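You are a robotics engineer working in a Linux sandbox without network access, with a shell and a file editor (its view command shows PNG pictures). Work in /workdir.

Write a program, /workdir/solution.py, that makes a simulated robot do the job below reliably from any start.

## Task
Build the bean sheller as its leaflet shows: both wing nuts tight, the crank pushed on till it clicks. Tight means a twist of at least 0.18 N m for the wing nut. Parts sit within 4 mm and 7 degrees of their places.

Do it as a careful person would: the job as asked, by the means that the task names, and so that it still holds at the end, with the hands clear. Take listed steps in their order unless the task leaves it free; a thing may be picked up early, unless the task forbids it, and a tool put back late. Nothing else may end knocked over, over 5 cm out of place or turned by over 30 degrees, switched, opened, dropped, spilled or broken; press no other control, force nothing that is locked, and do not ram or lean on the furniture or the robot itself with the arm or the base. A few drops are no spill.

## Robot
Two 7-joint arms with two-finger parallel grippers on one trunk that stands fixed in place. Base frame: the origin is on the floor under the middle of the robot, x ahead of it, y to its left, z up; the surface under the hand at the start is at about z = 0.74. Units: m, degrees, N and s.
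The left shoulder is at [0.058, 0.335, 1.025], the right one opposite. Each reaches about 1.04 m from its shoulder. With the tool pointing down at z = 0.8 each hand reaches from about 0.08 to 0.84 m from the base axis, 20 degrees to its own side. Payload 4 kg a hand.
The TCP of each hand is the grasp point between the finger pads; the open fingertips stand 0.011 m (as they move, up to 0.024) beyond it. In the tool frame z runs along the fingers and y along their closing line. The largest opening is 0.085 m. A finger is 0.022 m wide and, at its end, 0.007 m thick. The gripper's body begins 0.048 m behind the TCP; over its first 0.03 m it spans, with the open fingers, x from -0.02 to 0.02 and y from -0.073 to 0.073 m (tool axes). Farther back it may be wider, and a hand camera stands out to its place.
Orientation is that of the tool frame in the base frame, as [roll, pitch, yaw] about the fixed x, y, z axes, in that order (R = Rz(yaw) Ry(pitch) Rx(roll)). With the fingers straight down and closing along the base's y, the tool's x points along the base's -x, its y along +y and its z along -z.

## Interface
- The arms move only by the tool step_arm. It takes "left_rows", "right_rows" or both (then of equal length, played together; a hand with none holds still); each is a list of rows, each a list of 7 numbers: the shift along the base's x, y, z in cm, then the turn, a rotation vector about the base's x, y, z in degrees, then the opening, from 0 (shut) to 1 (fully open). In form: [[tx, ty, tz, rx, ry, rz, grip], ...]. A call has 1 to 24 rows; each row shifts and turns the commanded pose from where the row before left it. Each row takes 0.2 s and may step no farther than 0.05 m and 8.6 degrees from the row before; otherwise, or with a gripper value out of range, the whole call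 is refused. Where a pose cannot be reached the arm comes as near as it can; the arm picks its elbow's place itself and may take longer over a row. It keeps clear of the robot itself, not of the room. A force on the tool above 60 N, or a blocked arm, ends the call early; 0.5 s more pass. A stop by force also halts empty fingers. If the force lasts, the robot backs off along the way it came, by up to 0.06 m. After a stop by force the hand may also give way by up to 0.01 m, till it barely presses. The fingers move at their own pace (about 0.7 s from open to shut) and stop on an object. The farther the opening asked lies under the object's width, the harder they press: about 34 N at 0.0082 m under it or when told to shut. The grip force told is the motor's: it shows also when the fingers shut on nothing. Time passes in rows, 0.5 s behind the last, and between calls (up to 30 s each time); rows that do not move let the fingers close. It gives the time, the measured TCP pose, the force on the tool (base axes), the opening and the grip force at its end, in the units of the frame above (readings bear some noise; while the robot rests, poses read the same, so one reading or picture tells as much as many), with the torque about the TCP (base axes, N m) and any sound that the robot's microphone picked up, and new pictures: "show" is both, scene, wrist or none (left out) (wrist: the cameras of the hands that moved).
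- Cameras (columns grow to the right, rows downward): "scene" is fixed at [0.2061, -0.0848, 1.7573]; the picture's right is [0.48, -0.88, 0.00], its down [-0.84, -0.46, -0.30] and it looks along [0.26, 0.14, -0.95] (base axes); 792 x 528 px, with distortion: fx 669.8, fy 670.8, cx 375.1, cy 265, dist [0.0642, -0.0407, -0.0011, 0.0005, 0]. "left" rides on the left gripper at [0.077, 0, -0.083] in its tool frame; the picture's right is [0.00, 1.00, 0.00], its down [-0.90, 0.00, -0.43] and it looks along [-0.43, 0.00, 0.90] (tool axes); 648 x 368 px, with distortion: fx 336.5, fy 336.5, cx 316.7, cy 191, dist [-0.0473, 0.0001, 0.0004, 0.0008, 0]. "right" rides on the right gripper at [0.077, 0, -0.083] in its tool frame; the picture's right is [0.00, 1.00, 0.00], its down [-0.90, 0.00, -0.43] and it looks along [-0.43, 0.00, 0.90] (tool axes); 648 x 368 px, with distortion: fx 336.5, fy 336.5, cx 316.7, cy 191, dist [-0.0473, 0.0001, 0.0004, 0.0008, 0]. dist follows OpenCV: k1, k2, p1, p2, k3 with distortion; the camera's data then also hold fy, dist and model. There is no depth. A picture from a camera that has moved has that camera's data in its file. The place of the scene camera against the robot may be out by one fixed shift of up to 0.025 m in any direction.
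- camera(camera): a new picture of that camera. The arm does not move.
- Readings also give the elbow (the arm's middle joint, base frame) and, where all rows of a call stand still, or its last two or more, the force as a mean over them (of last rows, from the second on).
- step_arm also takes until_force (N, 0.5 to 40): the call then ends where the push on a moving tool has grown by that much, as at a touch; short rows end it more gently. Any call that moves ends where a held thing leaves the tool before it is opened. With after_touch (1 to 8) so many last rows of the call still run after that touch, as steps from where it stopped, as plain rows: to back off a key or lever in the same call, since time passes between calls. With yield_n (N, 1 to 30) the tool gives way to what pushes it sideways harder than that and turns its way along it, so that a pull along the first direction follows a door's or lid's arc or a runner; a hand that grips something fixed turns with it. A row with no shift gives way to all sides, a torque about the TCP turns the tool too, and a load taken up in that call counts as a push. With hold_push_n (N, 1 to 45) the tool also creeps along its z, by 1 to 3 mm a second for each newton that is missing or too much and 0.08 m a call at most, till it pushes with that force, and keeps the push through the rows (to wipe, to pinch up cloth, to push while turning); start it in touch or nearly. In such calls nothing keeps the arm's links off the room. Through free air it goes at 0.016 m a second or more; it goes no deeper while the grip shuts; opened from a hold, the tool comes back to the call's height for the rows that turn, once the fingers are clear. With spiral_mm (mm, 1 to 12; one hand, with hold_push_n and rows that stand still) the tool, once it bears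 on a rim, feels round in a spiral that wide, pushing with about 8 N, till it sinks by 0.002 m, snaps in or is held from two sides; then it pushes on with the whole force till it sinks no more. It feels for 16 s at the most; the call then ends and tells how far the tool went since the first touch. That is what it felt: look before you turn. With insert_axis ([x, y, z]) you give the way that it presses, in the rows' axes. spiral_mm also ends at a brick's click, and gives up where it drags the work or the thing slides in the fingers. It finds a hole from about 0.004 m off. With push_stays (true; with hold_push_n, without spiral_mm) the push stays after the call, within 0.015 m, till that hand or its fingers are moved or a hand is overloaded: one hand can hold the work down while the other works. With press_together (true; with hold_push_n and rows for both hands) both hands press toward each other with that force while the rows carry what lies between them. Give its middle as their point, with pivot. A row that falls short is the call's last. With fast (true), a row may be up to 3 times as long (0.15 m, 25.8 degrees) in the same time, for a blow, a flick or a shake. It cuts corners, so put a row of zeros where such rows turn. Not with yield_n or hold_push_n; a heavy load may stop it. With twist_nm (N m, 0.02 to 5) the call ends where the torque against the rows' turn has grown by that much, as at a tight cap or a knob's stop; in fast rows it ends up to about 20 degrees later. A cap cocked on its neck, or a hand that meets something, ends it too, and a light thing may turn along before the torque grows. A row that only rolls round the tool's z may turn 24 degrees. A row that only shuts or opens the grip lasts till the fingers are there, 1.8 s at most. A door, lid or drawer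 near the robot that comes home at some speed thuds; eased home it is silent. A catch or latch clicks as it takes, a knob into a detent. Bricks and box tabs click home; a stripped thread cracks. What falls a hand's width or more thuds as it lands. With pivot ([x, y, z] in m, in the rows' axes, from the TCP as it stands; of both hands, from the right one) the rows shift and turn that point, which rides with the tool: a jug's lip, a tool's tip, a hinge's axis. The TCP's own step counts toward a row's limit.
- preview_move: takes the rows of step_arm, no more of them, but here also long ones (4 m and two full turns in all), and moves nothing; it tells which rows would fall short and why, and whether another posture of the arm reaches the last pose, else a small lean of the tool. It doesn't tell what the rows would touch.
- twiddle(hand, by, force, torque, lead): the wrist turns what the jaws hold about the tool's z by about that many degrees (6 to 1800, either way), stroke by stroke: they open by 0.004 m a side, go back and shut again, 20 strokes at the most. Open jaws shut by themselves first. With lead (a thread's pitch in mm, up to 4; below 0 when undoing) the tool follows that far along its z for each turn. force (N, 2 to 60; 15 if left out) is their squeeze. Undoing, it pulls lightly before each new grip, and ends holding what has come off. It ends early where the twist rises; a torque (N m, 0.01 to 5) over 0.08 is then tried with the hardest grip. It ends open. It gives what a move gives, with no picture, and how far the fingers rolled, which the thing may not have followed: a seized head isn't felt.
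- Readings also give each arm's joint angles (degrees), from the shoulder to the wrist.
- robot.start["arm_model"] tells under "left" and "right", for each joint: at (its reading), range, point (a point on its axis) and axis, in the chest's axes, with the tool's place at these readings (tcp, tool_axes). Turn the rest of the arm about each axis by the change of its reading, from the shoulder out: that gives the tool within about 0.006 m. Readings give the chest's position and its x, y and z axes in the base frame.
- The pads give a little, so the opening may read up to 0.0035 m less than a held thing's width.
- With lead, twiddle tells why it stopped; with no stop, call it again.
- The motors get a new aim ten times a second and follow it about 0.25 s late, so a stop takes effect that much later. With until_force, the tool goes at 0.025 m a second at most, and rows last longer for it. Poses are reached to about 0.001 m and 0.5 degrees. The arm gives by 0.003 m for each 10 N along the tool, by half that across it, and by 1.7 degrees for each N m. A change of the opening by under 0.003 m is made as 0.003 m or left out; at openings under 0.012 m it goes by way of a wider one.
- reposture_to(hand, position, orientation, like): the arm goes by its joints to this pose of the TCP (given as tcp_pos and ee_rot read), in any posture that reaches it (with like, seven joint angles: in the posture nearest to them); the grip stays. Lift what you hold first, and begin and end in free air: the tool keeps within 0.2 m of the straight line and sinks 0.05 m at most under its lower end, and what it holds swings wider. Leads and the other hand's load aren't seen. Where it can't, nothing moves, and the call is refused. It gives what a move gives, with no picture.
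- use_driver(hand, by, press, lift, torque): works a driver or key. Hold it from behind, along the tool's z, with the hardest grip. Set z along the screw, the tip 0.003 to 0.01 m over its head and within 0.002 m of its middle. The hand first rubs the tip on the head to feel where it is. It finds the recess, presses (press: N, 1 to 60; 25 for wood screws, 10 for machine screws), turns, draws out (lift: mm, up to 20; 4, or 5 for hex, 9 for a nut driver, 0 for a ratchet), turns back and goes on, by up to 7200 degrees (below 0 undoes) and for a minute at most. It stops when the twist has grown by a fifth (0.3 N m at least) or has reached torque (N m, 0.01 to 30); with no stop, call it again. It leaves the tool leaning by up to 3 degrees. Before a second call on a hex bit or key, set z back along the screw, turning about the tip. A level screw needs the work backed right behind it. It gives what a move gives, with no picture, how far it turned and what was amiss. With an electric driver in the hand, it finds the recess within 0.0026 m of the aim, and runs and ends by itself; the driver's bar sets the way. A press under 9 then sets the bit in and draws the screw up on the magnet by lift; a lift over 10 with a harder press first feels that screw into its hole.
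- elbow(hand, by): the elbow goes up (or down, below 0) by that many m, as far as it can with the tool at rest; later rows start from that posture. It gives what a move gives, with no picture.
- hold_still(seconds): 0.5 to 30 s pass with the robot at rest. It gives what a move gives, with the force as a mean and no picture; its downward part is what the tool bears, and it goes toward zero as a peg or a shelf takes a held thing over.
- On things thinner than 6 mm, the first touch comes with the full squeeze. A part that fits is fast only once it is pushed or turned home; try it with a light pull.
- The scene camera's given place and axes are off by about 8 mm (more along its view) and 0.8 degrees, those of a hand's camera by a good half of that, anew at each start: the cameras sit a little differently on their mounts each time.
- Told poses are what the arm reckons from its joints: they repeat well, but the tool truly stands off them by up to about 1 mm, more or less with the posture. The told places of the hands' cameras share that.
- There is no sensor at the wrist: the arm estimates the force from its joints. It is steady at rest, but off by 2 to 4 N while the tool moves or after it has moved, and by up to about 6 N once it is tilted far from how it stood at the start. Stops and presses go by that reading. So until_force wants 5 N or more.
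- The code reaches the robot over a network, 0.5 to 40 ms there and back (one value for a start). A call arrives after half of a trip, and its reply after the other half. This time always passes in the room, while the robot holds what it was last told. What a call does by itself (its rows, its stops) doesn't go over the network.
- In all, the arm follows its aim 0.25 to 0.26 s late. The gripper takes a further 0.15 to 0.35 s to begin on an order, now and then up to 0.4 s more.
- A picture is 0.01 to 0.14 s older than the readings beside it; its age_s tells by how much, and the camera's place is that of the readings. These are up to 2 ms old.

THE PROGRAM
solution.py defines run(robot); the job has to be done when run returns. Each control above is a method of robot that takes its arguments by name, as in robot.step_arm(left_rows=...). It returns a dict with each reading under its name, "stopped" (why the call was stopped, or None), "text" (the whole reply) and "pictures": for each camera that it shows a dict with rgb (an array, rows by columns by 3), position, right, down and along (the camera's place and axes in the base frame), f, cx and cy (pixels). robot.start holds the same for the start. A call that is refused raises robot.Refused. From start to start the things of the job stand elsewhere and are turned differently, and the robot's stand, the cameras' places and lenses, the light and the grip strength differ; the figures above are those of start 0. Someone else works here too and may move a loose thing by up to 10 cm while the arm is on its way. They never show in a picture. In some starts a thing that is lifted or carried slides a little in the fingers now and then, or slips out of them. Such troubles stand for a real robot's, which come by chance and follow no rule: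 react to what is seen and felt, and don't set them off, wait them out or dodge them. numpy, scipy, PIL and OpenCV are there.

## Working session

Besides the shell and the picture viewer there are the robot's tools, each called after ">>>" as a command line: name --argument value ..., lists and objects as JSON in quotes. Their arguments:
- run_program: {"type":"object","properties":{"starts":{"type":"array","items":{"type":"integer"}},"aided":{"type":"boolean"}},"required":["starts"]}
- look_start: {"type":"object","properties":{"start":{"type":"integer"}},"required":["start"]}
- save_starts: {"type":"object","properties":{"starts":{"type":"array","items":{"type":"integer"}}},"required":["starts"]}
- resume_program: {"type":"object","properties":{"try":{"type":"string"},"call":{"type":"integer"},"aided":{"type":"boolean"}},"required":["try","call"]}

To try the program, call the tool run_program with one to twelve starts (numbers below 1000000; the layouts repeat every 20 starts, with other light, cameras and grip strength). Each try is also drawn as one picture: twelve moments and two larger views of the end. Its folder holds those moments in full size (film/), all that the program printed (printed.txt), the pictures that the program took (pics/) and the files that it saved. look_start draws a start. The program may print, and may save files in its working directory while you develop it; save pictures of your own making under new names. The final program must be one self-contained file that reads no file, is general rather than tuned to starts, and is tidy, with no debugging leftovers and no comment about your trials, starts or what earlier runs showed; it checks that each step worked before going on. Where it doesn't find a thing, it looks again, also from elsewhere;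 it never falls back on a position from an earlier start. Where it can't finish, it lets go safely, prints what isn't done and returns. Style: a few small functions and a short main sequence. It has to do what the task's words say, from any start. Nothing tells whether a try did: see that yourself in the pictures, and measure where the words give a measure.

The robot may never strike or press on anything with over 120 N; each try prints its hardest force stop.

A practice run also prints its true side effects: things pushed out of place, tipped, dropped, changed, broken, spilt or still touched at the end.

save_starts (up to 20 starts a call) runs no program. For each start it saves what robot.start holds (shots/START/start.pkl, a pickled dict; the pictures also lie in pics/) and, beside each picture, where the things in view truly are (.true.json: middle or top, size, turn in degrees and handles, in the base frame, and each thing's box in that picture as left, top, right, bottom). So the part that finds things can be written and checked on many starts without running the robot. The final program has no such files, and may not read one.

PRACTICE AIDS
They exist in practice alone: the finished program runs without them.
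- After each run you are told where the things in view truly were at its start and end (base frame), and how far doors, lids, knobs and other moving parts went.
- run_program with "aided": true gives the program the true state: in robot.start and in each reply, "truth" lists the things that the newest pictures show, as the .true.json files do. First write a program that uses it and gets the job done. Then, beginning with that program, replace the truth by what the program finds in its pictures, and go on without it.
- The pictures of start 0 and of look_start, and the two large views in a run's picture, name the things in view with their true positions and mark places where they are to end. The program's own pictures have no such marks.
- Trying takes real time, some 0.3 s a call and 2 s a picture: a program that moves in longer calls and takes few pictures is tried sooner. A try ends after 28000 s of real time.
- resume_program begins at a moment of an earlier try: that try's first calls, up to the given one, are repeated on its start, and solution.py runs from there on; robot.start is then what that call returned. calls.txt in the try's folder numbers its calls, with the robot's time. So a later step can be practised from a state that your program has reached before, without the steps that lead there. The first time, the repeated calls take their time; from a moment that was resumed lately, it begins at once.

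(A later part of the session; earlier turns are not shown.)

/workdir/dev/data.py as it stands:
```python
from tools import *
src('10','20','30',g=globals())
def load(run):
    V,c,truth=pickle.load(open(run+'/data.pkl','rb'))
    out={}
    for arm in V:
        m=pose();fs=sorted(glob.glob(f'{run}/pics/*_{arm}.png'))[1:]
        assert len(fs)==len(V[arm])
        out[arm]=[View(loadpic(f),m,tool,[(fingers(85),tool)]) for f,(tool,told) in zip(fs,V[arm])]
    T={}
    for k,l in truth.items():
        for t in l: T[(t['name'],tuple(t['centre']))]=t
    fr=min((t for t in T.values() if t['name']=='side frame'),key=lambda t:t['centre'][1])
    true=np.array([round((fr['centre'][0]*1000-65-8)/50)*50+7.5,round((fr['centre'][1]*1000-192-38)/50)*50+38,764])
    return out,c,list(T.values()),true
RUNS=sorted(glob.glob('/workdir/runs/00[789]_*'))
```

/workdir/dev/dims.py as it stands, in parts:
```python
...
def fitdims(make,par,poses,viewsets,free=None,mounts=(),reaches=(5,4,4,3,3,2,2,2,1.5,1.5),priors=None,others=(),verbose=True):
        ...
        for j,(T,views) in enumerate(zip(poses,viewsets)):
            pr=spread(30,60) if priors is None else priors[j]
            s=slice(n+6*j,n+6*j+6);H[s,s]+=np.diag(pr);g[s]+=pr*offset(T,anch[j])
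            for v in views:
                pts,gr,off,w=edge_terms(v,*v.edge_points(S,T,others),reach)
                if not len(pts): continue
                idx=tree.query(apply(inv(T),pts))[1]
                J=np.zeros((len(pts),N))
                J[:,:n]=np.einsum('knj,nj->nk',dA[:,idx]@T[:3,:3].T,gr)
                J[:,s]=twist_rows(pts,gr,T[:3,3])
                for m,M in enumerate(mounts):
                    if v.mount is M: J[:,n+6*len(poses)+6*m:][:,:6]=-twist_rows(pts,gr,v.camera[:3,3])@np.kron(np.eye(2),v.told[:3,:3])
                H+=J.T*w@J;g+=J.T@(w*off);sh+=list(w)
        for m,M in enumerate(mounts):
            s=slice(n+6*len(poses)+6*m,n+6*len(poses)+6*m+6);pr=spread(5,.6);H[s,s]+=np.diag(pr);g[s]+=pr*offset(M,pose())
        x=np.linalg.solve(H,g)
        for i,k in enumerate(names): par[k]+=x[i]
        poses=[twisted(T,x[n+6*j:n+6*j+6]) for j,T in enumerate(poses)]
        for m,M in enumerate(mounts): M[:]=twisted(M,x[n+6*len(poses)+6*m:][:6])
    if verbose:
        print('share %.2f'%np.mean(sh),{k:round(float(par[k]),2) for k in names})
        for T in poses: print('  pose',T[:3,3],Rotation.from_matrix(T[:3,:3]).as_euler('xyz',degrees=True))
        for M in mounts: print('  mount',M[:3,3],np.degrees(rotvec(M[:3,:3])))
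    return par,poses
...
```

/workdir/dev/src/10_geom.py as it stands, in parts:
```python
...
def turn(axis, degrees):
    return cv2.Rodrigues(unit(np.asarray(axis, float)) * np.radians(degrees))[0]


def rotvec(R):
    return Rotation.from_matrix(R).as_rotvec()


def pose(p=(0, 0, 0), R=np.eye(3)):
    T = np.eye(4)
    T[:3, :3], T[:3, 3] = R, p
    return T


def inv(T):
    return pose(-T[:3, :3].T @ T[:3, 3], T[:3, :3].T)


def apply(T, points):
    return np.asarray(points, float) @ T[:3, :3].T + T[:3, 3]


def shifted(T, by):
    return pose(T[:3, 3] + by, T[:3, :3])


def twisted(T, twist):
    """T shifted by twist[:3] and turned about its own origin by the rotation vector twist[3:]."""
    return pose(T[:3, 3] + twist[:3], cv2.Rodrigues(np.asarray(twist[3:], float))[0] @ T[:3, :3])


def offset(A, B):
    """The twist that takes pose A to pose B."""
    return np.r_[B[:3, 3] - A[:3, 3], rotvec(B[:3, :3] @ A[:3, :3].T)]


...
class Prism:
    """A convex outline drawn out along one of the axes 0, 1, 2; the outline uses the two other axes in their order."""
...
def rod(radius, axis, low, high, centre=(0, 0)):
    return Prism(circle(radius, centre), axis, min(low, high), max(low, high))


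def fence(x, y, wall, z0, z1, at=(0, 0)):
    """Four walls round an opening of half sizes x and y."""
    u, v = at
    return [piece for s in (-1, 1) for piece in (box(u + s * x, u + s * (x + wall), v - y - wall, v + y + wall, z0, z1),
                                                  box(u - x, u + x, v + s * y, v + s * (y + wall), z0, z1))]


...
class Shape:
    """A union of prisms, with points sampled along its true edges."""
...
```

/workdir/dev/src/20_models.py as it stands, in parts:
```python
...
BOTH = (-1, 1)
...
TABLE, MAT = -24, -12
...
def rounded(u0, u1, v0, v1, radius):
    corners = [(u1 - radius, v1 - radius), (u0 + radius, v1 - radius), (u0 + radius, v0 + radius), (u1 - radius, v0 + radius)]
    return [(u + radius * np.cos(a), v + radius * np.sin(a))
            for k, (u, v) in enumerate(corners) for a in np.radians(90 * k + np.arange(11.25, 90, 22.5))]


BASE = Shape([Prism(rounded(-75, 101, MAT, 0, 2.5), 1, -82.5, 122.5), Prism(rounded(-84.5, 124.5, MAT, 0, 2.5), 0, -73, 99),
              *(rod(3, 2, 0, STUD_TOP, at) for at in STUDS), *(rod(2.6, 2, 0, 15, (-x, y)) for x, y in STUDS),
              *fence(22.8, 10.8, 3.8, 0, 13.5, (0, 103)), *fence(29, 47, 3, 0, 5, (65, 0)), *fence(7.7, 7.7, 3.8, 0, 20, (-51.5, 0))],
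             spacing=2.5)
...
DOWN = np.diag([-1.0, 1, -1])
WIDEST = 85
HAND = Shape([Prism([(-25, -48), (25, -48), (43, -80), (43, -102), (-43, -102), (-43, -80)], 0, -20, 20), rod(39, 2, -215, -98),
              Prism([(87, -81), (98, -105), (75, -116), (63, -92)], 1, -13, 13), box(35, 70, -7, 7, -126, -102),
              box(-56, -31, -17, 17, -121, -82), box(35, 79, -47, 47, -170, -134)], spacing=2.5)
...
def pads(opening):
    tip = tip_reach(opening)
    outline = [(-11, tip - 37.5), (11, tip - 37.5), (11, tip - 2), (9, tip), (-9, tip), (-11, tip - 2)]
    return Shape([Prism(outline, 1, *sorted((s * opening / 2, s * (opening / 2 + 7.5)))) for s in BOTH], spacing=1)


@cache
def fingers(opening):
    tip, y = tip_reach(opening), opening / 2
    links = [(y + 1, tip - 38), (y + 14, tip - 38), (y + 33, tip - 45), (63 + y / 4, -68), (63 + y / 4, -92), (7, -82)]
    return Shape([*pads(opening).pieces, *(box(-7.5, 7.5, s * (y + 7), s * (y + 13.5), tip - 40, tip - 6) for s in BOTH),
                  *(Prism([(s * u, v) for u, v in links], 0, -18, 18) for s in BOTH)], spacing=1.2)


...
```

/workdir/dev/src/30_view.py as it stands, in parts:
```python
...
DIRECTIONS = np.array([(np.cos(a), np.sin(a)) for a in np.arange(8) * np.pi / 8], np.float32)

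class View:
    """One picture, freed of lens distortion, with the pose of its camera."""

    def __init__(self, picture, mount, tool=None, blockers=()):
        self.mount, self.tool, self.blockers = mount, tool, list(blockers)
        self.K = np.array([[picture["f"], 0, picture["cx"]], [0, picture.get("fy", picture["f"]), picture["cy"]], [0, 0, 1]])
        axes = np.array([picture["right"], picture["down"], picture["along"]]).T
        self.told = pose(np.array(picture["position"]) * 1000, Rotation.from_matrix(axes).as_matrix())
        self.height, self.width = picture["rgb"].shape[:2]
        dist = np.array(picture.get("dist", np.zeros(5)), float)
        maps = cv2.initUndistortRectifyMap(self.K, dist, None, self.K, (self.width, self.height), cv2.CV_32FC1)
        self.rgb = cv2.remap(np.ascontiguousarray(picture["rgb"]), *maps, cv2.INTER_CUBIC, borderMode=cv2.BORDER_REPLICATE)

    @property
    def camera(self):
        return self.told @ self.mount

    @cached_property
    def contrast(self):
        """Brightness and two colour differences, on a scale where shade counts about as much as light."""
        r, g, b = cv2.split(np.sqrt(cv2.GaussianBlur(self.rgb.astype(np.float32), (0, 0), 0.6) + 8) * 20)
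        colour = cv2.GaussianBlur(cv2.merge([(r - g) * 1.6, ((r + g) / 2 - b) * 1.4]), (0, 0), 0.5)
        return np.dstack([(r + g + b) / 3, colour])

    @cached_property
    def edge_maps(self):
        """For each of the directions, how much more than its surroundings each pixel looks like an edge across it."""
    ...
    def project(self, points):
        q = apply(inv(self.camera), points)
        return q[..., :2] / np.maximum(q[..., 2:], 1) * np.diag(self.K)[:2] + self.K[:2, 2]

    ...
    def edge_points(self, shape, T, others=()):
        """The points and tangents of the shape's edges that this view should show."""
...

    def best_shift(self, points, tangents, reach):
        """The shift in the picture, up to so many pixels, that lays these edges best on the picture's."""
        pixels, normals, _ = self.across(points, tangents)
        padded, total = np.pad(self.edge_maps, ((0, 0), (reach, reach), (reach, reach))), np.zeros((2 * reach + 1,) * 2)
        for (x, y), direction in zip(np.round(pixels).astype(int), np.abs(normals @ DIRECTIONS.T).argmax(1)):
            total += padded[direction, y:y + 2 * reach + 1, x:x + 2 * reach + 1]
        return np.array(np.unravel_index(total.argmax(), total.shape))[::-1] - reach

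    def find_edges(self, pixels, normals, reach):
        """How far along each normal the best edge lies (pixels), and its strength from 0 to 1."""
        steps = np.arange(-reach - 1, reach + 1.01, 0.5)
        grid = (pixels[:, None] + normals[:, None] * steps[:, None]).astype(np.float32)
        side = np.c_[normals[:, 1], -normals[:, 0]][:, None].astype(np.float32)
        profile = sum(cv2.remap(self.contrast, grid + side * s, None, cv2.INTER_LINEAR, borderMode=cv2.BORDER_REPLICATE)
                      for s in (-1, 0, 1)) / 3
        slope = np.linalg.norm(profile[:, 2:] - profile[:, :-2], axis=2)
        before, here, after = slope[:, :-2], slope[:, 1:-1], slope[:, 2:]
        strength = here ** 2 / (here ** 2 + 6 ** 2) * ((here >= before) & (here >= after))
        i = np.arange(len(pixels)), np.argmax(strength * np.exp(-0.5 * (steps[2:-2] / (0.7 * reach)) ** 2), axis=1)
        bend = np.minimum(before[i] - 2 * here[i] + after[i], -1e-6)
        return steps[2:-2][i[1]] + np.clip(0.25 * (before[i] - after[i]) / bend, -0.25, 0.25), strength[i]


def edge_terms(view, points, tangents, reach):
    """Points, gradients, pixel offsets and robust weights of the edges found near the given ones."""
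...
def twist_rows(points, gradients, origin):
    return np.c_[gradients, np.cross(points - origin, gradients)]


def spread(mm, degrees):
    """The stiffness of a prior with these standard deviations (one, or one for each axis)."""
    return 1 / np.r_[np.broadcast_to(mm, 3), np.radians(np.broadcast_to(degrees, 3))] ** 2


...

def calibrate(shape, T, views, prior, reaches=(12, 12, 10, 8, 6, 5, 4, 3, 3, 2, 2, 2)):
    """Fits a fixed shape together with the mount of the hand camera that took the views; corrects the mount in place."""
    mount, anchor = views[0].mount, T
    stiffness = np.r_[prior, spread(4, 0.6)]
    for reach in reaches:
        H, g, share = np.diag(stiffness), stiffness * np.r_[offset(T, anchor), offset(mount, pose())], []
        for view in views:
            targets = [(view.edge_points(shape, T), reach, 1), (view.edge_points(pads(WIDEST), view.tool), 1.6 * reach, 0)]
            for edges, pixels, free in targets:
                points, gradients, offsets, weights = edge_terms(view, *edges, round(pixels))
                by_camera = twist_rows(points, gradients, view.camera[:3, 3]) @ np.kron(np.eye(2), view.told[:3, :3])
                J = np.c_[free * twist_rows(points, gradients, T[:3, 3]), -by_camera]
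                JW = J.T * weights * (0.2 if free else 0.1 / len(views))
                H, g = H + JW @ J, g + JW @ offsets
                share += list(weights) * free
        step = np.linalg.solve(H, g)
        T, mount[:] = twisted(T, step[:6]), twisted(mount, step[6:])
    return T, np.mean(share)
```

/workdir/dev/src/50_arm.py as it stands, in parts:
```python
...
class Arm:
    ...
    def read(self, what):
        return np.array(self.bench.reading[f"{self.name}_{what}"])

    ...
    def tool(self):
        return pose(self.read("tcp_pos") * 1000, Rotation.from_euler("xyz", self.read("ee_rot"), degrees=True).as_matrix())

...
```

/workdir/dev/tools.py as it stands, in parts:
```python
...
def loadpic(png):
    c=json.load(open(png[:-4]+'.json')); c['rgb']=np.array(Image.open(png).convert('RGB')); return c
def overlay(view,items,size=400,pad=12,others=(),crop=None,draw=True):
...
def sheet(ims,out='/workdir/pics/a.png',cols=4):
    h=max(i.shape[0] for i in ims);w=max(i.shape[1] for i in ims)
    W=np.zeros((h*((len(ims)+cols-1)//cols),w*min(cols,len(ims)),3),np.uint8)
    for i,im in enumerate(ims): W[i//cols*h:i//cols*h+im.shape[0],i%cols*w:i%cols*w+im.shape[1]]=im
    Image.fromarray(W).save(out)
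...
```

```bash
cd /workdir/dev; python - <<'E'
s=open('/workdir/dev/src/30_view.py').read()
i=s.index('class View:');j=s.index('    @cached_property\n    def contrast')
s=s[:i]+'''class View:
    """One picture of a hand camera, freed of lens distortion, with the poses of the camera and of the tool."""

    def __init__(self, picture, tool, mount, blockers=()):
        self.tool, self.mount, self.blockers = tool, mount, list(blockers)
        self.K = np.array([[picture["f"], 0, picture["cx"]], [0, picture.get("fy", picture["f"]), picture["cy"]], [0, 0, 1]])
        self.height, self.width = picture["rgb"].shape[:2]
        dist = np.array(picture.get("dist", np.zeros(5)), float)
        maps = cv2.initUndistortRectifyMap(self.K, dist, None, self.K, (self.width, self.height), cv2.CV_32FC1)
        self.rgb = cv2.remap(np.ascontiguousarray(picture["rgb"]), *maps, cv2.INTER_CUBIC, borderMode=cv2.BORDER_REPLICATE)

    @property
    def camera(self):
        return self.tool @ self.mount

'''+s[j:]
i=s.index('    def best_shift');j=s.index('    def find_edges')
s=s[:i]+'''    def shift_scores(self, points, tangents, reach):
        """How well these edges lie on the picture's, for each shift in the picture by up to so many pixels."""
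        pixels, normals, _ = self.across(points, tangents)
        padded, total = np.pad(self.edge_maps, ((0, 0), (reach, reach), (reach, reach))), np.zeros((2 * reach + 1,) * 2)
        for (x, y), direction in zip(np.round(pixels).astype(int), np.abs(normals @ DIRECTIONS.T).argmax(1)):
            total += padded[direction, y:y + 2 * reach + 1, x:x + 2 * reach + 1]
        return total

'''+s[j:]
i=s.index('def calibrate')
s=s[:i]+'''def shift_terms(views, shape, poses, reach):
    """Like edge_terms for each view, but from the one shift in the picture that suits all these views best."""
    edges = [view.edge_points(shape, T) for view, T in zip(views, poses)]
    scores = sum(view.shift_scores(*seen, reach) for view, seen in zip(views, edges))
    shift = np.array(np.unravel_index(scores.argmax(), scores.shape))[::-1] - reach
    across = [view.across(*seen) for view, seen in zip(views, edges)]
    return [(points, gradients, normals @ shift, np.full(len(points), 0.3)) for (points, _), (_, normals, gradients) in zip(edges, across)]


def calibrate(T, views, reaches=(40, 12, 8, 4, 3, 3, 2, 2, 2, 2), PW=0.2):
    """Fits the base, near T, together with the mount of the camera that took the views; corrects that mount in place."""
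    mount, anchor, nominal = views[0].mount, T, views[0].mount.copy()
    stiffness = np.r_[spread((30, 30, 5), (0.05, 0.05, 5)), spread(4, 0.6)]
    for reach in reaches:
        if reach > 6:
            base = [shift_terms([view], BASE, [T], reach)[0] for view in views]
            tips = [shift_terms(views, pad, [view.tool for view in views], reach) for pad in OPEN_PADS]
        else:
            base = [edge_terms(view, *view.edge_points(BASE, T), reach) for view in views]
            tips = [[edge_terms(view, *view.edge_points(pad, view.tool), reach) for view in views] for pad in OPEN_PADS]
        H, g = np.diag(stiffness), stiffness * np.r_[offset(T, anchor), offset(mount, nominal)]
        for terms in [base, *tips]:
            for view, (points, gradients, offsets, weights) in zip(views, terms):
                by_camera = twist_rows(points, gradients, view.camera[:3, 3]) @ np.kron(np.eye(2), view.tool[:3, :3])
                J = np.c_[twist_rows(points, gradients, T[:3, 3]) * (terms is base), -by_camera]
                JW = J.T * weights * (0.2 if terms is base else PW / len(views))
                H, g = H + JW @ J, g + JW @ offsets
        step = np.linalg.solve(H, g)
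        T, mount[:] = twisted(T, step[:6]), twisted(mount, step[6:])
    return T, np.concatenate([weights for *_, weights in base]).mean(), np.concatenate([w for t in tips for *_, w in t]).mean()
'''
open('/workdir/dev/src/30_view.py','w').write(s)
s=open('/workdir/dev/src/20_models.py').read()
s=s.replace('''WIDEST = 85
''','''WIDEST = 85
CAMERA = pose((77, 0, -83), turn(Y, -25.52) @ np.array([Y, -X, Z]).T)
''')
s=s.replace('''@cache
def fingers''','''OPEN_PADS = [Shape([pad], [(*(np.array([11, s * 43.7, z]) for z in (-26.5, 9)), X, X, False)], 1) for pad, s in zip(pads(WIDEST).pieces, BOTH)]


@cache
def fingers''')
open('/workdir/dev/src/20_models.py','w').write(s)
s=open('/workdir/dev/data.py').read()
s=s.replace("m=pose();","m=CAMERA.copy();").replace("View(loadpic(f),m,tool,[(fingers(85),tool)])","View(loadpic(f),tool if not told_ else told@inv(CAMERA),m,[(fingers(85),tool)])").replace("def load(run):","def load(run,told_=False):")
open('/workdir/dev/data.py','w').write(s)
E
cat > c1.py <<'E'
from data import *
import sys
ims=[];res={}
for run in RUNS:
  for told_ in (0,1):
    V,c,T,true=load(run,told_);t0=time.time()
    for arm in V:
        vs=V[arm][:4] if arm=='left' else V[arm][:3]
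        o2,sh,sp=calibrate(pose(c),vs,PW=1e-4)
        m=vs[0].mount;d=offset(CAMERA,m)
        print(run[-7:],told_,arm[0],o2[:3,3]-true,np.degrees(rotvec(o2[:3,:3]))[2].round(2),round(sh,3),round(sp,2),'mount',d[:3],np.degrees(d[3:]))
        if not told_:
            res[run,arm]=(o2,m.copy())
            p=vs[0].project(apply(vs[0].tool,(0,-45,-3)))
            ims.append(overlay(vs[0],[(OPEN_PADS[0],vs[0].tool)],size=400,crop=(*p,60)))
pickle.dump(res,open('cal.pkl','wb'))
sheet(ims[:10],cols=5)
E
time python c1.py
```

```text
_start6 0 l [-4.37  2.39  0.6 ] 0.07 0.422 0.23 mount [ 3.66 -9.13 -3.16] [-0.38 -0.21  0.49]
_start6 0 r [-4.08  1.01 -2.71] -0.24 0.358 0.07 mount [ 5.22 -3.67  0.81] [0.15 0.22 0.03]
_start6 1 l [-1.84  2.64 -0.74] 0.21 0.402 0.42 mount [ 2.87 -8.87 -1.32] [-0.34 -0.16  0.46]
_start6 1 r [-5.4   1.4  -3.23] -0.2 0.372 0.22 mount [ 5.68 -3.86  0.69] [0.15 0.25 0.04]
start20 0 l [-4.47  1.99  1.49] -0.0 0.478 0.2 mount [-1.67 -1.27  1.5 ] [-0.11  0.26  0.04]
start20 0 r [-3.08  2.27 -1.38] 0.06 0.326 0.09 mount [ 2.98 -1.09 -0.84] [-0.05  0.24 -0.21]
start20 1 l [-4.48 -0.01  0.72] 0.14 0.479 0.38 mount [-1.66 -1.97  2.31] [-0.16  0.28 -0.17]
start20 1 r [-2.05  2.94  3.57] -0.28 0.294 0.14 mount [ 1.56 -1.05 -4.77] [-0.11  0.15  0.  ]
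start21 0 l [-4.11  1.53  2.04] 0.4 0.367 0.23 mount [-2.92 -1.92  2.49] [ 0.22 -0.01 -0.74]
start21 0 r [-4.57  2.36  0.03] -0.39 0.427 0.1 mount [-1.05 -0.62  1.74] [-0.27  0.54  0.35]
start21 1 l [-4.    0.07  1.48] 0.25 0.39 0.25 mount [-2.85 -1.21  3.28] [ 0.34 -0.04 -0.58]
start21 1 r [-5.14  4.23 -0.94] -0.16 0.442 0.07 mount [-0.87 -1.17  3.02] [-0.28  0.49  0.11]
start22 0 l [-3.91  0.53  0.38] 0.59 0.387 0.14 mount [ 3.53  2.22 -5.38] [-0.32 -0.36 -0.7 ]
start22 0 r [-3.69  0.4  -0.32] 0.95 0.304 0.1 mount [ 0.09  2.16 -0.28] [ 1.01  1.22 -0.4 ]
start22 1 l [-3.12 -0.73 -0.45] 0.85 0.323 0.17 mount [ 2.75  3.73 -4.58] [-0.08 -0.32 -0.77]
start22 1 r [-4.13  2.24 -0.72] 0.95 0.31 0.16 mount [0.34 2.79 0.15] [ 1.09  1.23 -0.46]
start23 0 l [-3.91  2.09  0.59] -0.39 0.382 0.11 mount [ 0.29  4.9  -4.25] [ 0.4  -0.48  0.4 ]
start23 0 r [-4.37  2.24 -0.48] 0.01 0.383 0.17 mount [ 0.56 -3.44  1.41] [-0.1   0.3   0.22]
start23 1 l [-2.58  0.96 -0.05] -0.29 0.389 0.26 mount [-0.3   4.25 -4.39] [ 0.32 -0.34  0.2 ]
start23 1 r [-5.82  1.31  0.85] -0.23 0.381 0.14 mount [ 0.48 -3.27 -0.02] [-0.09  0.26  0.42]
start24 0 l [-4.33  2.01  0.97] -0.23 0.392 0.11 mount [ 1.9  -0.63 -1.57] [ 0.1  -0.07  0.01]
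start24 0 r [-5.52  1.83  0.96] -0.18 0.36 0.24 mount [-5.07  1.75 -0.5 ] [-0.12  0.05  0.01]
start24 1 l [-6.09  3.01 -0.02] -0.12 0.405 0.15 mount [ 3.29 -0.21 -0.72] [ 0.14 -0.3  -0.15]
start24 1 r [-4.53  1.82 -0.24] -0.34 0.364 0.13 mount [-4.7   2.31  0.86] [-0.06  0.03  0.09]
start25 0 l [-4.46  2.38  0.57] -0.0 0.449 0.22 mount [-4.09 -2.55  0.48] [ 0.03 -0.43 -0.16]
start25 0 r [-4.14  1.86 -4.84] 0.05 0.272 0.1 mount [-3.23 -2.01  1.34] [-0.79 -0.06 -0.26]
start25 1 l [-5.69  2.35  1.77] -0.29 0.453 0.13 mount [-4.16 -1.65 -0.91] [ 0.11 -0.44  0.13]
start25 1 r [-2.51  2.45 -1.44] -0.12 0.28 0.1 mount [-5.85 -2.32 -2.66] [-0.79  0.26 -0.28]
start27 0 l [-4.66  2.35 -1.13] 0.25 0.418 0.33 mount [-0.88  3.28 -1.41] [-0.24  0.16 -0.12]
start27 0 r [-3.62  3.23  1.21] -0.55 0.408 0.13 mount [-2.81  2.6   1.31] [-0.46 -0.01  0.18]
start27 1 l [-5.6   1.32  0.45] -0.04 0.428 0.18 mount [-0.    4.28 -3.21] [-0.12 -0.02  0.14]
start27 1 r [-3.58  5.53  1.26] -0.53 0.417 0.19 mount [-2.92  2.81  1.2 ] [-0.41  0.    0.18]
start28 0 l [-4.8   2.54  1.12] 0.52 0.467 0.37 mount [ 0.13  6.65 -0.83] [-0.37  0.37 -0.25]
start28 0 r [-3.19  1.23  0.33] 0.1 0.416 0.09 mount [-1.33 -0.6  -0.66] [-0.03 -0.02  0.16]
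start28 1 l [-3.2   3.57  0.86] 0.38 0.477 0.41 mount [ 0.84  7.29 -0.88] [-0.27  0.25 -0.01]
start28 1 r [-5.32  1.18  1.93] 0.34 0.421 0.2 mount [-0.13 -0.54 -2.43] [-0.02 -0.14 -0.03]
start29 0 l [-4.28  2.1   0.53] -0.03 0.392 0.06 mount [ 7.54 -4.09 -0.48] [-0.4   0.18 -0.06]
start29 0 r [-5.36 -1.13 -4.36] 0.49 0.283 0.16 mount [ 0.41 -2.54  2.63] [ 1.07 -0.12 -0.15]
start29 1 l [-4.47  1.56  0.41] 0.06 0.396 0.1 mount [ 7.58 -3.63 -1.15] [-0.33  0.23 -0.08]
start29 1 r [-4.28  0.12 -3.76] 0.62 0.295 0.14 mount [ 0.28 -2.99  2.8 ] [ 1.02 -0.18 -0.18]
start30 0 l [-4.04  1.89 -0.2 ] -0.26 0.417 0.08 mount [ 1.24 -2.96  1.46] [-0.1  -0.14  0.34]
start30 0 r [-2.7   1.56  1.22] -0.62 0.28 0.09 mount [-2.91 -3.71  2.39] [-0.31  1.05  0.18]
start30 1 l [-5.02  2.78  0.43] 0.29 0.425 0.08 mount [ 1.78 -3.91  0.54] [-0.11 -0.2  -0.15]
start30 1 r [-0.83  0.41  0.43] -0.66 0.272 0.14 mount [-2.58 -4.15  3.14] [-0.36  1.05  0.31]
real	0m42.242s
user	0m56.365s
sys	0m0.875s
```

View /workdir/pics/a.png

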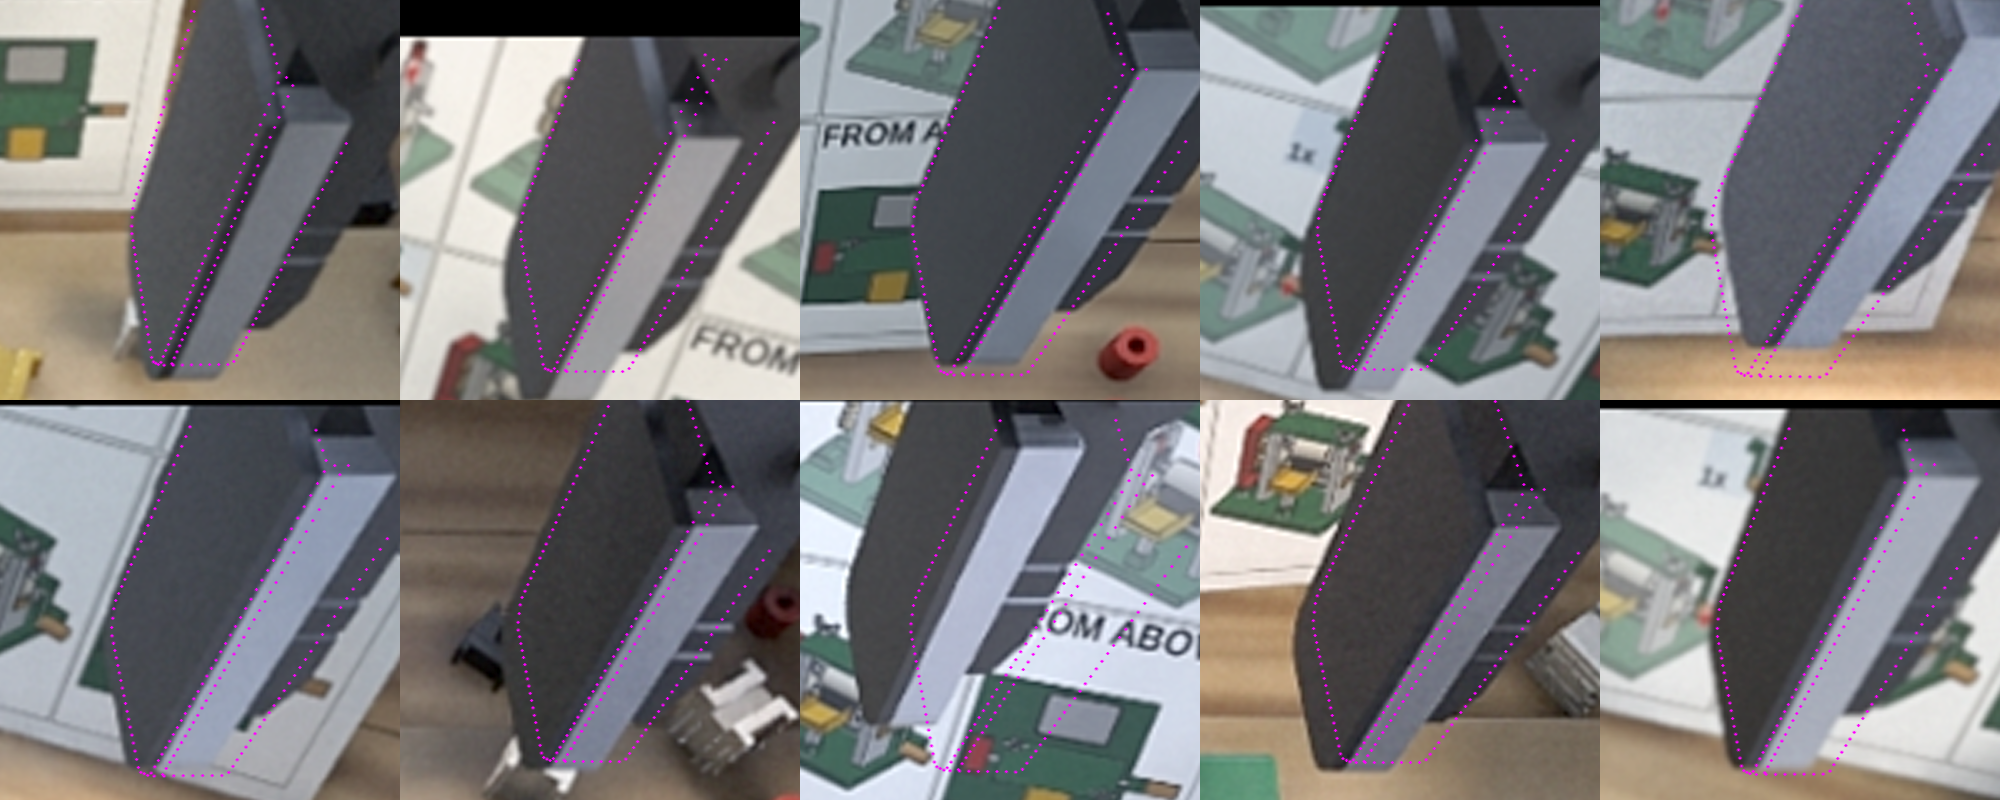

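```bash
cd /workdir/dev; sed -i 's/\*50+7.5,/*50+3,/; s/\*50+38,764/*50+40,764/' data.py
cat > fd.py <<'E'
from data import *
from scipy.spatial import cKDTree
def fitdims(make,par,poses,viewsets,free=None,reaches=(4,4,3,3,2,2,2),priors=None,others=None,verbose=True):
    par=dict(par);names=list(free if free is not None else par);poses=list(poses);p0=dict(par);anch=list(poses)
    n=len(names);N=n+6*len(poses)
    for reach in reaches:
        S=make(**par);D=[make(**{**par,k:par[k]+0.01}) for k in names]
        H=np.zeros((N,N));g=np.zeros(N);sh=[]
        for i,k in enumerate(names): H[i,i]+=1/4;g[i]+=(p0[k]-par[k])/4
        def allrows(s,ref):
            out=[]
            for e,e0 in zip([e for p in s.pieces for e in p.edges()]+list(s.marks),[e for p in ref.pieces for e in p.edges()]+list(ref.marks)):
                c=max(1,round(np.linalg.norm(e0[1]-e0[0])/ref.spacing));t=(np.arange(c)[:,None]+.5)/c
                out.append(e[0]+(e[1]-e[0])*t)
            return np.concatenate(out)
        A=allrows(S,S);dA=np.array([(allrows(d,S)-A)/0.01 for d in D]).reshape(n,len(A),3)
        tree=cKDTree(A)
        for j,(T,views) in enumerate(zip(poses,viewsets)):
            pr=spread(30,60) if priors is None else priors[j]
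            s=slice(n+6*j,n+6*j+6);H[s,s]+=np.diag(pr);g[s]+=pr*offset(T,anch[j]);cols=np.r_[np.arange(n),np.arange(n+6*j,n+6*j+6)]
            for v in views:
                pts,gr,off,w=edge_terms(v,*v.edge_points(S,T,others[j] if others else ()),reach)
                if not len(pts): continue
                idx=tree.query(apply(inv(T),pts))[1]
                J=np.c_[np.einsum('knj,nj->nk',dA[:,idx]@T[:3,:3].T,gr),twist_rows(pts,gr,T[:3,3])]
                H[np.ix_(cols,cols)]+=J.T*w@J;g[cols]+=J.T@(w*off);sh+=list(w)
        x=np.linalg.solve(H,g)
        for i,k in enumerate(names): par[k]+=x[i]
        poses=[twisted(T,x[n+6*j:n+6*j+6]) for j,T in enumerate(poses)]
    if verbose: print('share %.2f'%np.mean(sh),{k:round(float(par[k]),2) for k in names})
    return par,poses
E
cat > c4.py <<'E'
from fd import *
res=pickle.load(open('cal.pkl','rb'))
sets=[];poses=[];ps=[];pp=[]
for run in RUNS:
    V,c,T,true=load(run)
    vs=V['left'][:4];vs[0].mount[:]=res[run,'left'][1]
    o,sh,_=calibrate(pose(true),vs,reaches=(6,6,5,5,4,4,3,3,2,2),PW=1e-4)
    print(run[-7:],o[:3,3]-true,np.degrees(rotvec(o[:3,:3]))[2].round(2),round(sh,3),offset(CAMERA,vs[0].mount)[:3])
    res[run,'left']=(o,vs[0].mount.copy())
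    for v in vs[1:]: sets.append([v]);poses.append(o)
pickle.dump(res,open('cal.pkl','wb'))
def base(x0,x1,y0,y1,r,sx,sy,sr,st,dh,gx,gy,gw,gh,gc,px,py,pw,ph,pc,cx,cw,ch,cc):
    S=[(sx,sy),(-sx,-sy)]
    return Shape([Prism(rounded(x0,x1,MAT,0,r),1,y0+2,y1-2),Prism(rounded(y0,y1,MAT,0,r),0,x0+2,x1-2),
      *(rod(sr,2,0,st,at) for at in S),*(rod(2.6,2,0,dh,(-x,y)) for x,y in S),
      *fence(gx,gy,gw,0,gh,(0,gc)),*fence(px,py,pw,0,ph,(pc,0)),*fence(cx,cx,cw,0,ch,(cc,0))],spacing=2.5)
par=dict(x0=-75,x1=101,y0=-84.5,y1=124.5,r=2.5,sx=20,sy=62,sr=3,st=142,dh=15,gx=22.8,gy=10.8,gw=3.8,gh=13.5,gc=103,px=29,py=47,pw=3,ph=5,pc=65,cx=7.7,cw=3.8,ch=20,cc=-51.5)
par,po=fitdims(base,par,poses,sets,free=[k for k in par if k not in('sy',)],priors=[spread(1,.15)]*len(poses),reaches=(4,3,3,3,2,2,2,2))
D=np.array([offset(a,b) for a,b in zip(poses,po)]);print(D.mean(0),D.std(0)*np.repeat([1,57.3],3))
sheet([overlay(s[0],[(base(**par),T)],size=640,pad=0) for s,T in list(zip(sets,po))[3:9]],cols=3)
E
time python c4.py
```

```text
_start6 [0.12 0.61 0.78] 0.12 0.446 [ 2.95 -8.61 -5.53]
start20 [0.18 0.29 1.59] -0.09 0.477 [-1.73 -1.43  1.95]
start21 [ 0.69 -0.31  0.69] 0.21 0.423 [-3.19 -1.74  6.34]
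start22 [-0.11 -0.94  1.11] 0.16 0.455 [ 4.48  0.52 -9.24]
start23 [0.48 0.79 1.27] -0.16 0.446 [ 0.52  3.87 -8.23]
start24 [0.13 0.2  1.18] -0.31 0.41 [ 3.32 -1.12 -1.87]
start25 [-0.02  0.39  0.9 ] -0.09 0.452 [-3.23 -3.05  0.48]
start27 [-0.04  0.59 -0.48] 0.28 0.43 [-0.32  3.02 -2.12]
start28 [-0.21  0.67  0.97] 0.62 0.47 [-0.42  6.71 -0.76]
start29 [0.35 0.2  0.79] 0.05 0.413 [ 7.26 -3.48 -2.4 ]
start30 [0.33 0.11 1.62] -0.29 0.464 [ 2.   -3.21 -2.6 ]
share 0.63 {'x0': -74.82, 'x1': 102.01, 'y0': -84.97, 'y1': 125.13, 'r': 7.01, 'sx': 19.97, 'sr': 2.73, 'st': 140.0, 'dh': 12.72, 'gx': 22.64, 'gy': 10.76, 'gw': 3.99, 'gh': 11.56, 'gc': 103.75, 'px': 29.94, 'py': 46.3, 'pw': 3.17, 'ph': 4.94, 'pc': 64.55, 'cx': 7.59, 'cw': 4.01, 'ch': 17.54, 'cc': -51.91}
[ 0.03 -0.09  0.19  0.    0.    0.  ] [0.3  0.39 0.7  0.12 0.09 0.06]
real	0m25.627s
user	0m30.114s
sys	0m0.505s
```

View /workdir/pics/a.png

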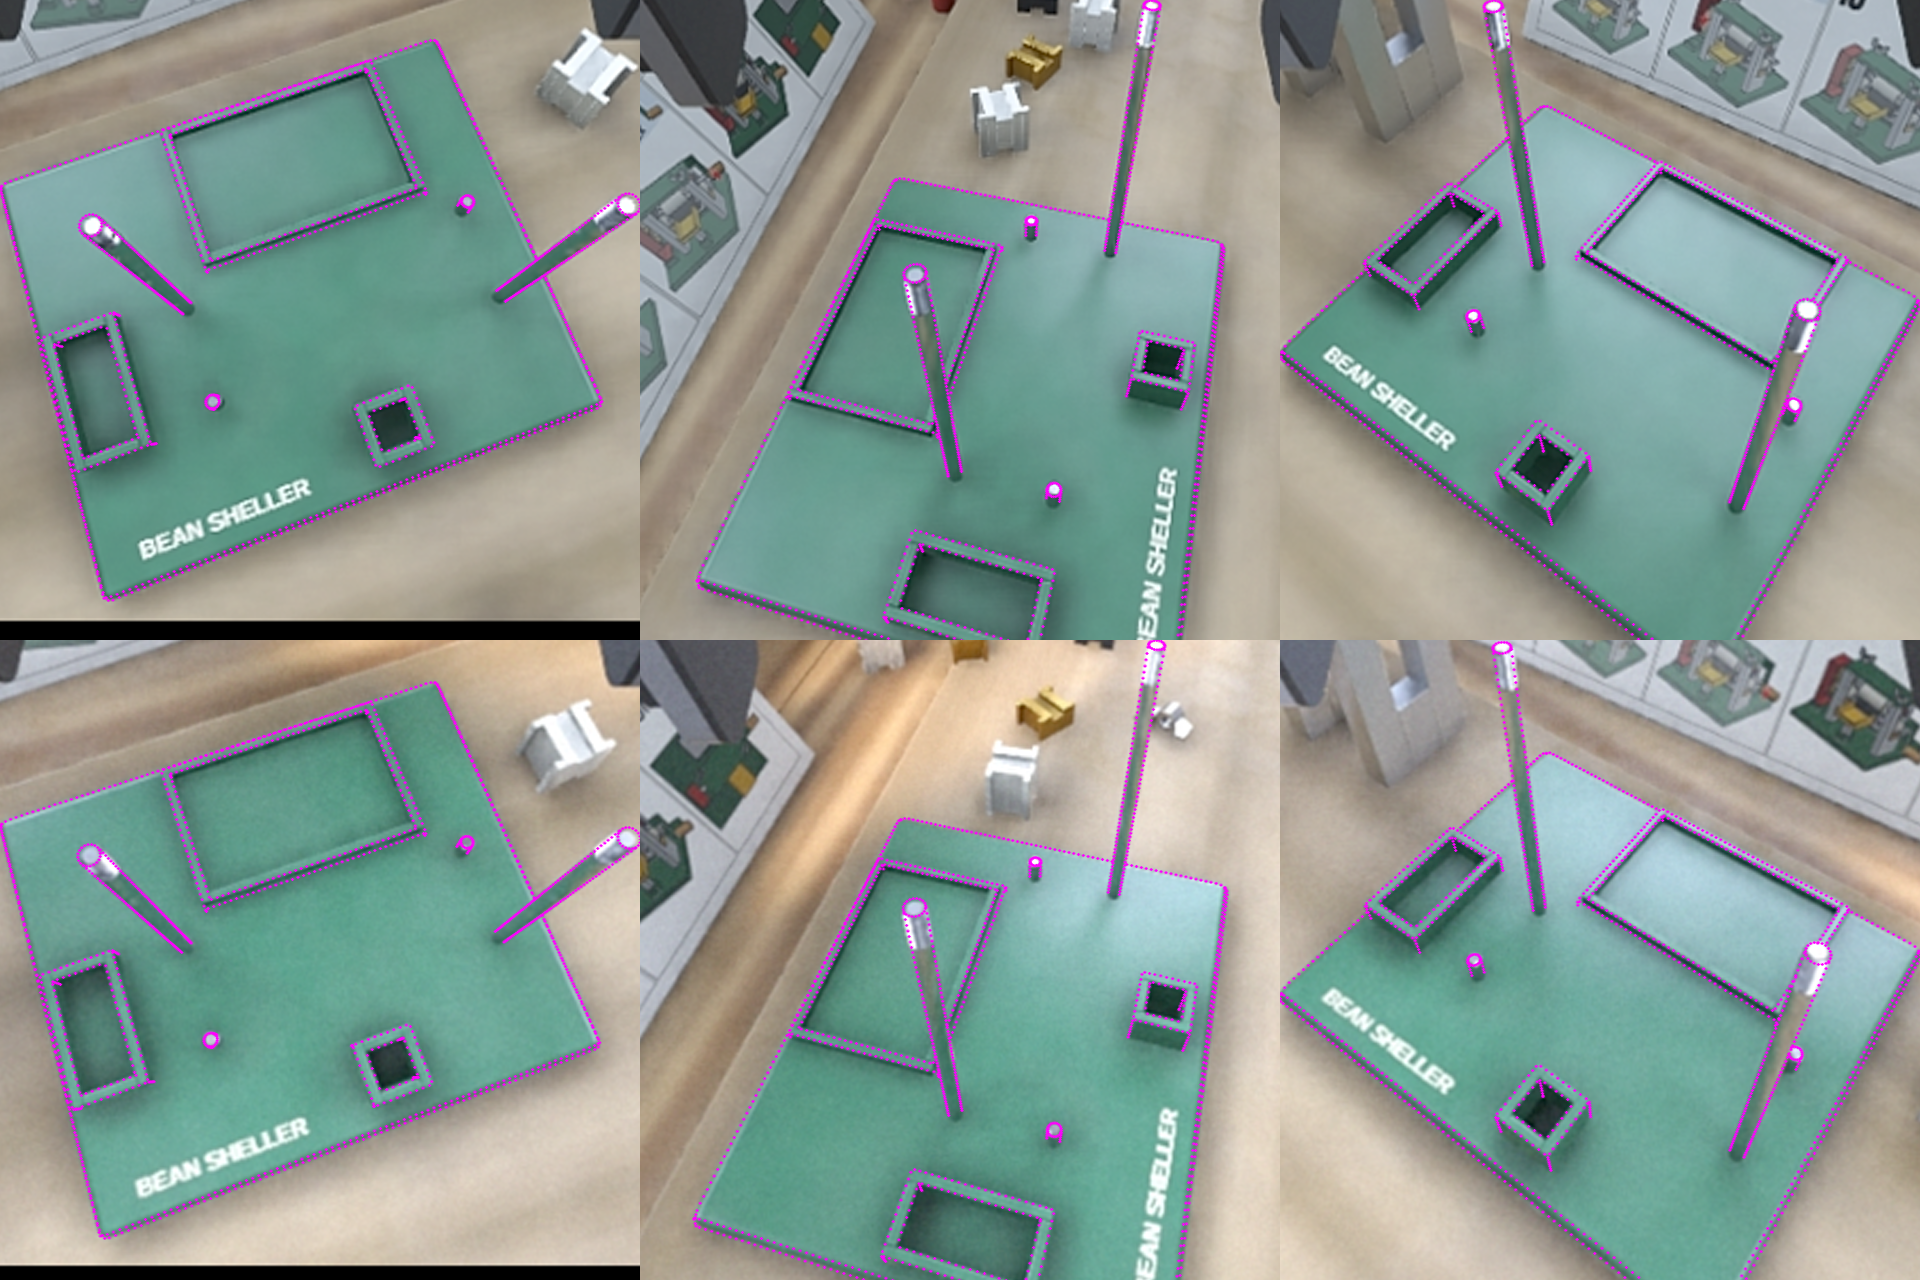

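```bash
cd /workdir/dev; sed -i 's/reaches=(40, 12, 8, 4, 3, 3, 2, 2, 2, 2), PW=0.2)/reaches=(40, 12, 8, 6, 5, 4, 4, 3, 3, 3, 2, 2, 2, 2), PW=0.2, ZP=5)/; s/spread((30, 30, 5), (0.05, 0.05, 5))/spread((30, 30, ZP), (0.05, 0.05, 5))/' src/30_view.py
cat > c5.py <<'E'
from fd import *
import data
res=pickle.load(open('cal.pkl','rb'))
def base(x0,x1,y0,y1,r,sx,sy,sr,st,dh,gx,gy,gw,gh,gc,px,py,pw,ph,pc,cx,cw,ch,cc):
    S=[(sx,sy),(-sx,-sy)]
    return Shape([Prism(rounded(x0,x1,MAT,0,r),1,y0+2,y1-2),Prism(rounded(y0,y1,MAT,0,r),0,x0+2,x1-2),
      *(rod(sr,2,0,st,at) for at in S),*(rod(2.6,2,0,dh,(-x,y)) for x,y in S),
      *fence(gx,gy,gw,0,gh,(0,gc)),*fence(px,py,pw,0,ph,(pc,0)),*fence(cx,cx,cw,0,ch,(cc,0))],spacing=2.5)
par=dict(x0=-75,x1=102,y0=-85,y1=125,r=2.5,sx=20,sy=62,sr=2.8,st=141,dh=13,gx=22.7,gy=10.7,gw=4,gh=12,gc=104,px=30,py=46.3,pw=3,ph=5.5,pc=64.5,cx=7.6,cw=4,ch=18,cc=-52)
def pad(s,hx,hn,y0,y1,y2,tip,back,c):
    out=[(-hx,back),(hn,back),(hn,tip-c),(hn-c,tip),(-hx+c,tip),(-hx,tip-c)]
    return Shape([Prism(out,1,*sorted((s*y0,s*y2)))],[(np.array([hn,s*y1,back]),np.array([hn,s*y1,tip-c]),X,X,False)],1)
def both(**p):
    a,b=pad(-1,**p),pad(1,**p)
    return Shape(a.pieces+b.pieces,a.marks+b.marks,1)
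pp=dict(hx=11,hn=11,y0=42.5,y1=43.7,y2=49.3,tip=11,back=-26.5,c=1.5)
D=[load(run) for run in RUNS]
for it in range(3):
    data.BASE=base(**par);sets=[];poses=[];ps=[];pq=[]
    for run,(V,c,T,true) in zip(RUNS,D):
      for arm in V:
        vs=V[arm][:4] if arm=='left' else V[arm][:3]
        o,sh,sp=calibrate(pose(true),vs,PW=1e-4,ZP=0.3) if it==0 else calibrate(res[run,arm][0],vs,reaches=(4,3,3,2,2,2),PW=1e-4,ZP=.3)
        if it==2: print(run[-7:],o[:3,3]-true,np.degrees(rotvec(o[:3,:3]))[2].round(2),round(sh,3),offset(CAMERA,vs[0].mount)[:3])
        res[run,arm]=(o,vs[0].mount.copy())
        if sh>.45:
            for v in vs[-3:]: sets.append([v]);poses.append(o)
    par,po=fitdims(base,par,poses,sets,free=[k for k in par if k not in('sy','r')],priors=[spread(.5,.15)]*len(poses),reaches=(3,2,2))
pickle.dump(res,open('cal.pkl','wb'))
# pads in the camera frame
ps=[];pq=[]
for run,(V,c,T,true) in zip(RUNS,D):
  for arm in V:
    v=V[arm][0];w=View.__new__(View);w.__dict__={k:x for k,x in v.__dict__.items() if k not in('contrast','edge_maps')}
    w.rgb=np.median([u.rgb for u in V[arm]],0).astype(np.uint8);w.blockers=[];w.tool=pose();T=pose()
    for k in range(2):
        t=[shift_terms([w],pad(s,**pp),[T],25)[0] for s in BOTH];G=np.r_[t[0][1],t[1][1]];T=shifted(T,np.linalg.lstsq(G,np.r_[t[0][2],t[1][2]],rcond=None)[0])
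    ps.append([w]);pq.append(T)
pp,po=fitdims(both,pp,pq,ps,free=['hx','y1','y2','back','c'],priors=[spread(5,.25)]*len(pq),reaches=(5,4,4,3,3,2,2,2))
P=np.array([offset(pose(),T)*np.repeat([1,57.3],3) for T in po]);print(P.T);print(np.median(P,0),P.std(0))
sheet([overlay(s[0],[(both(**pp),T)],size=400,crop=(*s[0].project(apply(T,(0,45*(-1)**k,-3))),60)) for k,(s,T) in enumerate(list(zip(ps,po))[:10])],cols=5)
E
time python c5.py
```

```text
share 0.56 {'x0': -74.6, 'x1': 101.75, 'y0': -84.67, 'y1': 124.73, 'sx': 20.0, 'sr': 2.71, 'st': 140.22, 'dh': 13.08, 'gx': 22.76, 'gy': 10.87, 'gw': 3.87, 'gh': 11.77, 'gc': 104.05, 'px': 29.96, 'py': 46.37, 'pw': 3.31, 'ph': 5.54, 'pc': 64.59, 'cx': 7.58, 'cw': 4.03, 'ch': 17.91, 'cc': -52.02}
share 0.57 {'x0': -74.46, 'x1': 101.6, 'y0': -84.5, 'y1': 124.61, 'sx': 20.0, 'sr': 2.71, 'st': 139.67, 'dh': 12.87, 'gx': 22.76, 'gy': 10.88, 'gw': 3.86, 'gh': 11.58, 'gc': 104.04, 'px': 29.94, 'py': 46.33, 'pw': 3.41, 'ph': 5.51, 'pc': 64.51, 'cx': 7.59, 'cw': 4.04, 'ch': 17.59, 'cc': -51.96}
_start6 [-0.14  0.34  1.34] 0.05 0.569 [ 3.27 -8.63 -7.42]
_start6 [-0.17 -0.73 -0.13] 0.05 0.554 [ 7.11 -4.84 -5.26]
start20 [-0.11  0.23  1.6 ] -0.26 0.594 [-0.99 -1.07  1.39]
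start20 [0.15 0.07 1.  ] 0.23 0.561 [ 5.72 -1.03 -9.  ]
start21 [ 0.39 -0.51  1.12] 0.26 0.542 [-1.29 -1.87  5.86]
start21 [-0.54  0.53  0.94] -0.23 0.562 [ 1.41 -0.95  0.77]
start22 [-0.33 -0.88  0.84] 0.06 0.575 [ 4.97  0.48 -9.27]
start22 [-0.44 -0.36  0.09] 0.32 0.597 [11.34 -4.3  -3.97]
start23 [0.04 0.47 0.4 ] -0.12 0.552 [ 3.1   2.99 -7.57]
start23 [-0.37  0.37  0.5 ] 0.34 0.516 [ 3.21 -4.64  0.56]
start24 [-0.27 -0.13  1.19] -0.21 0.494 [ 5.33 -2.18 -2.13]
start24 [-1.15 -0.75  1.08] -0.53 0.447 [-5.48  2.9  -1.02]
start25 [-0.37  0.3   1.11] -0.19 0.587 [-2.35 -3.2  -0.13]
start25 [-0.8  -0.51  0.15] -0.73 0.531 [ 1.04  5.46 -7.3 ]
start27 [-0.43  0.33  0.21] 0.15 0.54 [ 0.67  2.8  -3.2 ]
start27 [0.68 0.95 0.96] -0.81 0.517 [-1.24  3.23  1.74]
start28 [-0.72  0.39  0.24] 0.56 0.586 [1.59 5.97 0.33]
start28 [ 0.72 -0.34  0.81] 0.2 0.542 [ 0.49 -1.4  -1.34]
start29 [-0.06  0.13  1.04] -0.01 0.535 [ 8.07 -3.08 -3.19]
start29 [ 0.17 -0.61 -0.2 ] 0.44 0.558 [-5.08 -6.66  3.29]
start30 [-0.1  -0.04  1.15] -0.47 0.585 [ 3.1 -3.  -2.6]
start30 [ 0.73 -0.72  0.24] -0.18 0.488 [ 5.19 -0.88  1.3 ]
share 0.58 {'x0': -74.38, 'x1': 101.51, 'y0': -84.41, 'y1': 124.51, 'sx': 19.99, 'sr': 2.71, 'st': 139.29, 'dh': 12.74, 'gx': 22.74, 'gy': 10.87, 'gw': 3.86, 'gh': 11.5, 'gc': 103.99, 'px': 29.93, 'py': 46.29, 'pw': 3.46, 'ph': 5.5, 'pc': 64.44, 'cx': 7.58, 'cw': 4.05, 'ch': 17.42, 'cc': -51.92}
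share 0.70 {'hx': 10.69, 'y1': 43.95, 'y2': 49.15, 'back': -26.12, 'c': 3.15}
[[ 0.19  0.86  0.22  0.48  0.42  0.41  0.79  0.53  1.43  0.79  0.84  0.77  0.56  0.6   0.87  0.49  0.61  0.01  0.2   0.32  0.31  0.44]
 [-0.14 -0.17  0.3  -0.42 -0.42  0.35 -0.74 -0.39  0.21 -0.1  -0.51  0.35 -0.02  0.58 -0.55  0.96 -0.67 -0.36 -0.1  -0.64  0.12  0.12]
 [-0.46  0.85 -0.27  0.17  0.65  0.08  0.29  1.07  0.62  0.34  0.32 -0.89  0.34  0.46  1.07 -0.01  0.65  0.23 -0.15  1.09  0.33  0.82]
 [-0.04  0.01  0.01 -0.05 -0.04  0.05 -0.09  0.05  0.03  0.05 -0.   -0.02 -0.05  0.07 -0.1   0.01 -0.13  0.05  0.01 -0.02 -0.01  0.03]
 [-0.08 -0.14  0.01 -0.1  -0.03  0.06 -0.08  0.02 -0.14 -0.08 -0.1  -0.02 -0.12 -0.07 -0.07 -0.11 -0.03 -0.03  0.01  0.02 -0.02 -0.05]
 [-0.08 -0.07  0.24 -0.15 -0.28  0.24 -0.02 -0.21  0.15 -0.26  0.26  0.27  0.16  0.64 -0.07  0.48 -0.36 -0.15  0.05 -0.34  0.44  0.1 ]]
[ 0.51 -0.12  0.34  0.   -0.06  0.01] [0.31 0.43 0.5  0.05 0.05 0.27]
real	0m48.769s
user	1m12.084s
sys	0m1.446s
```

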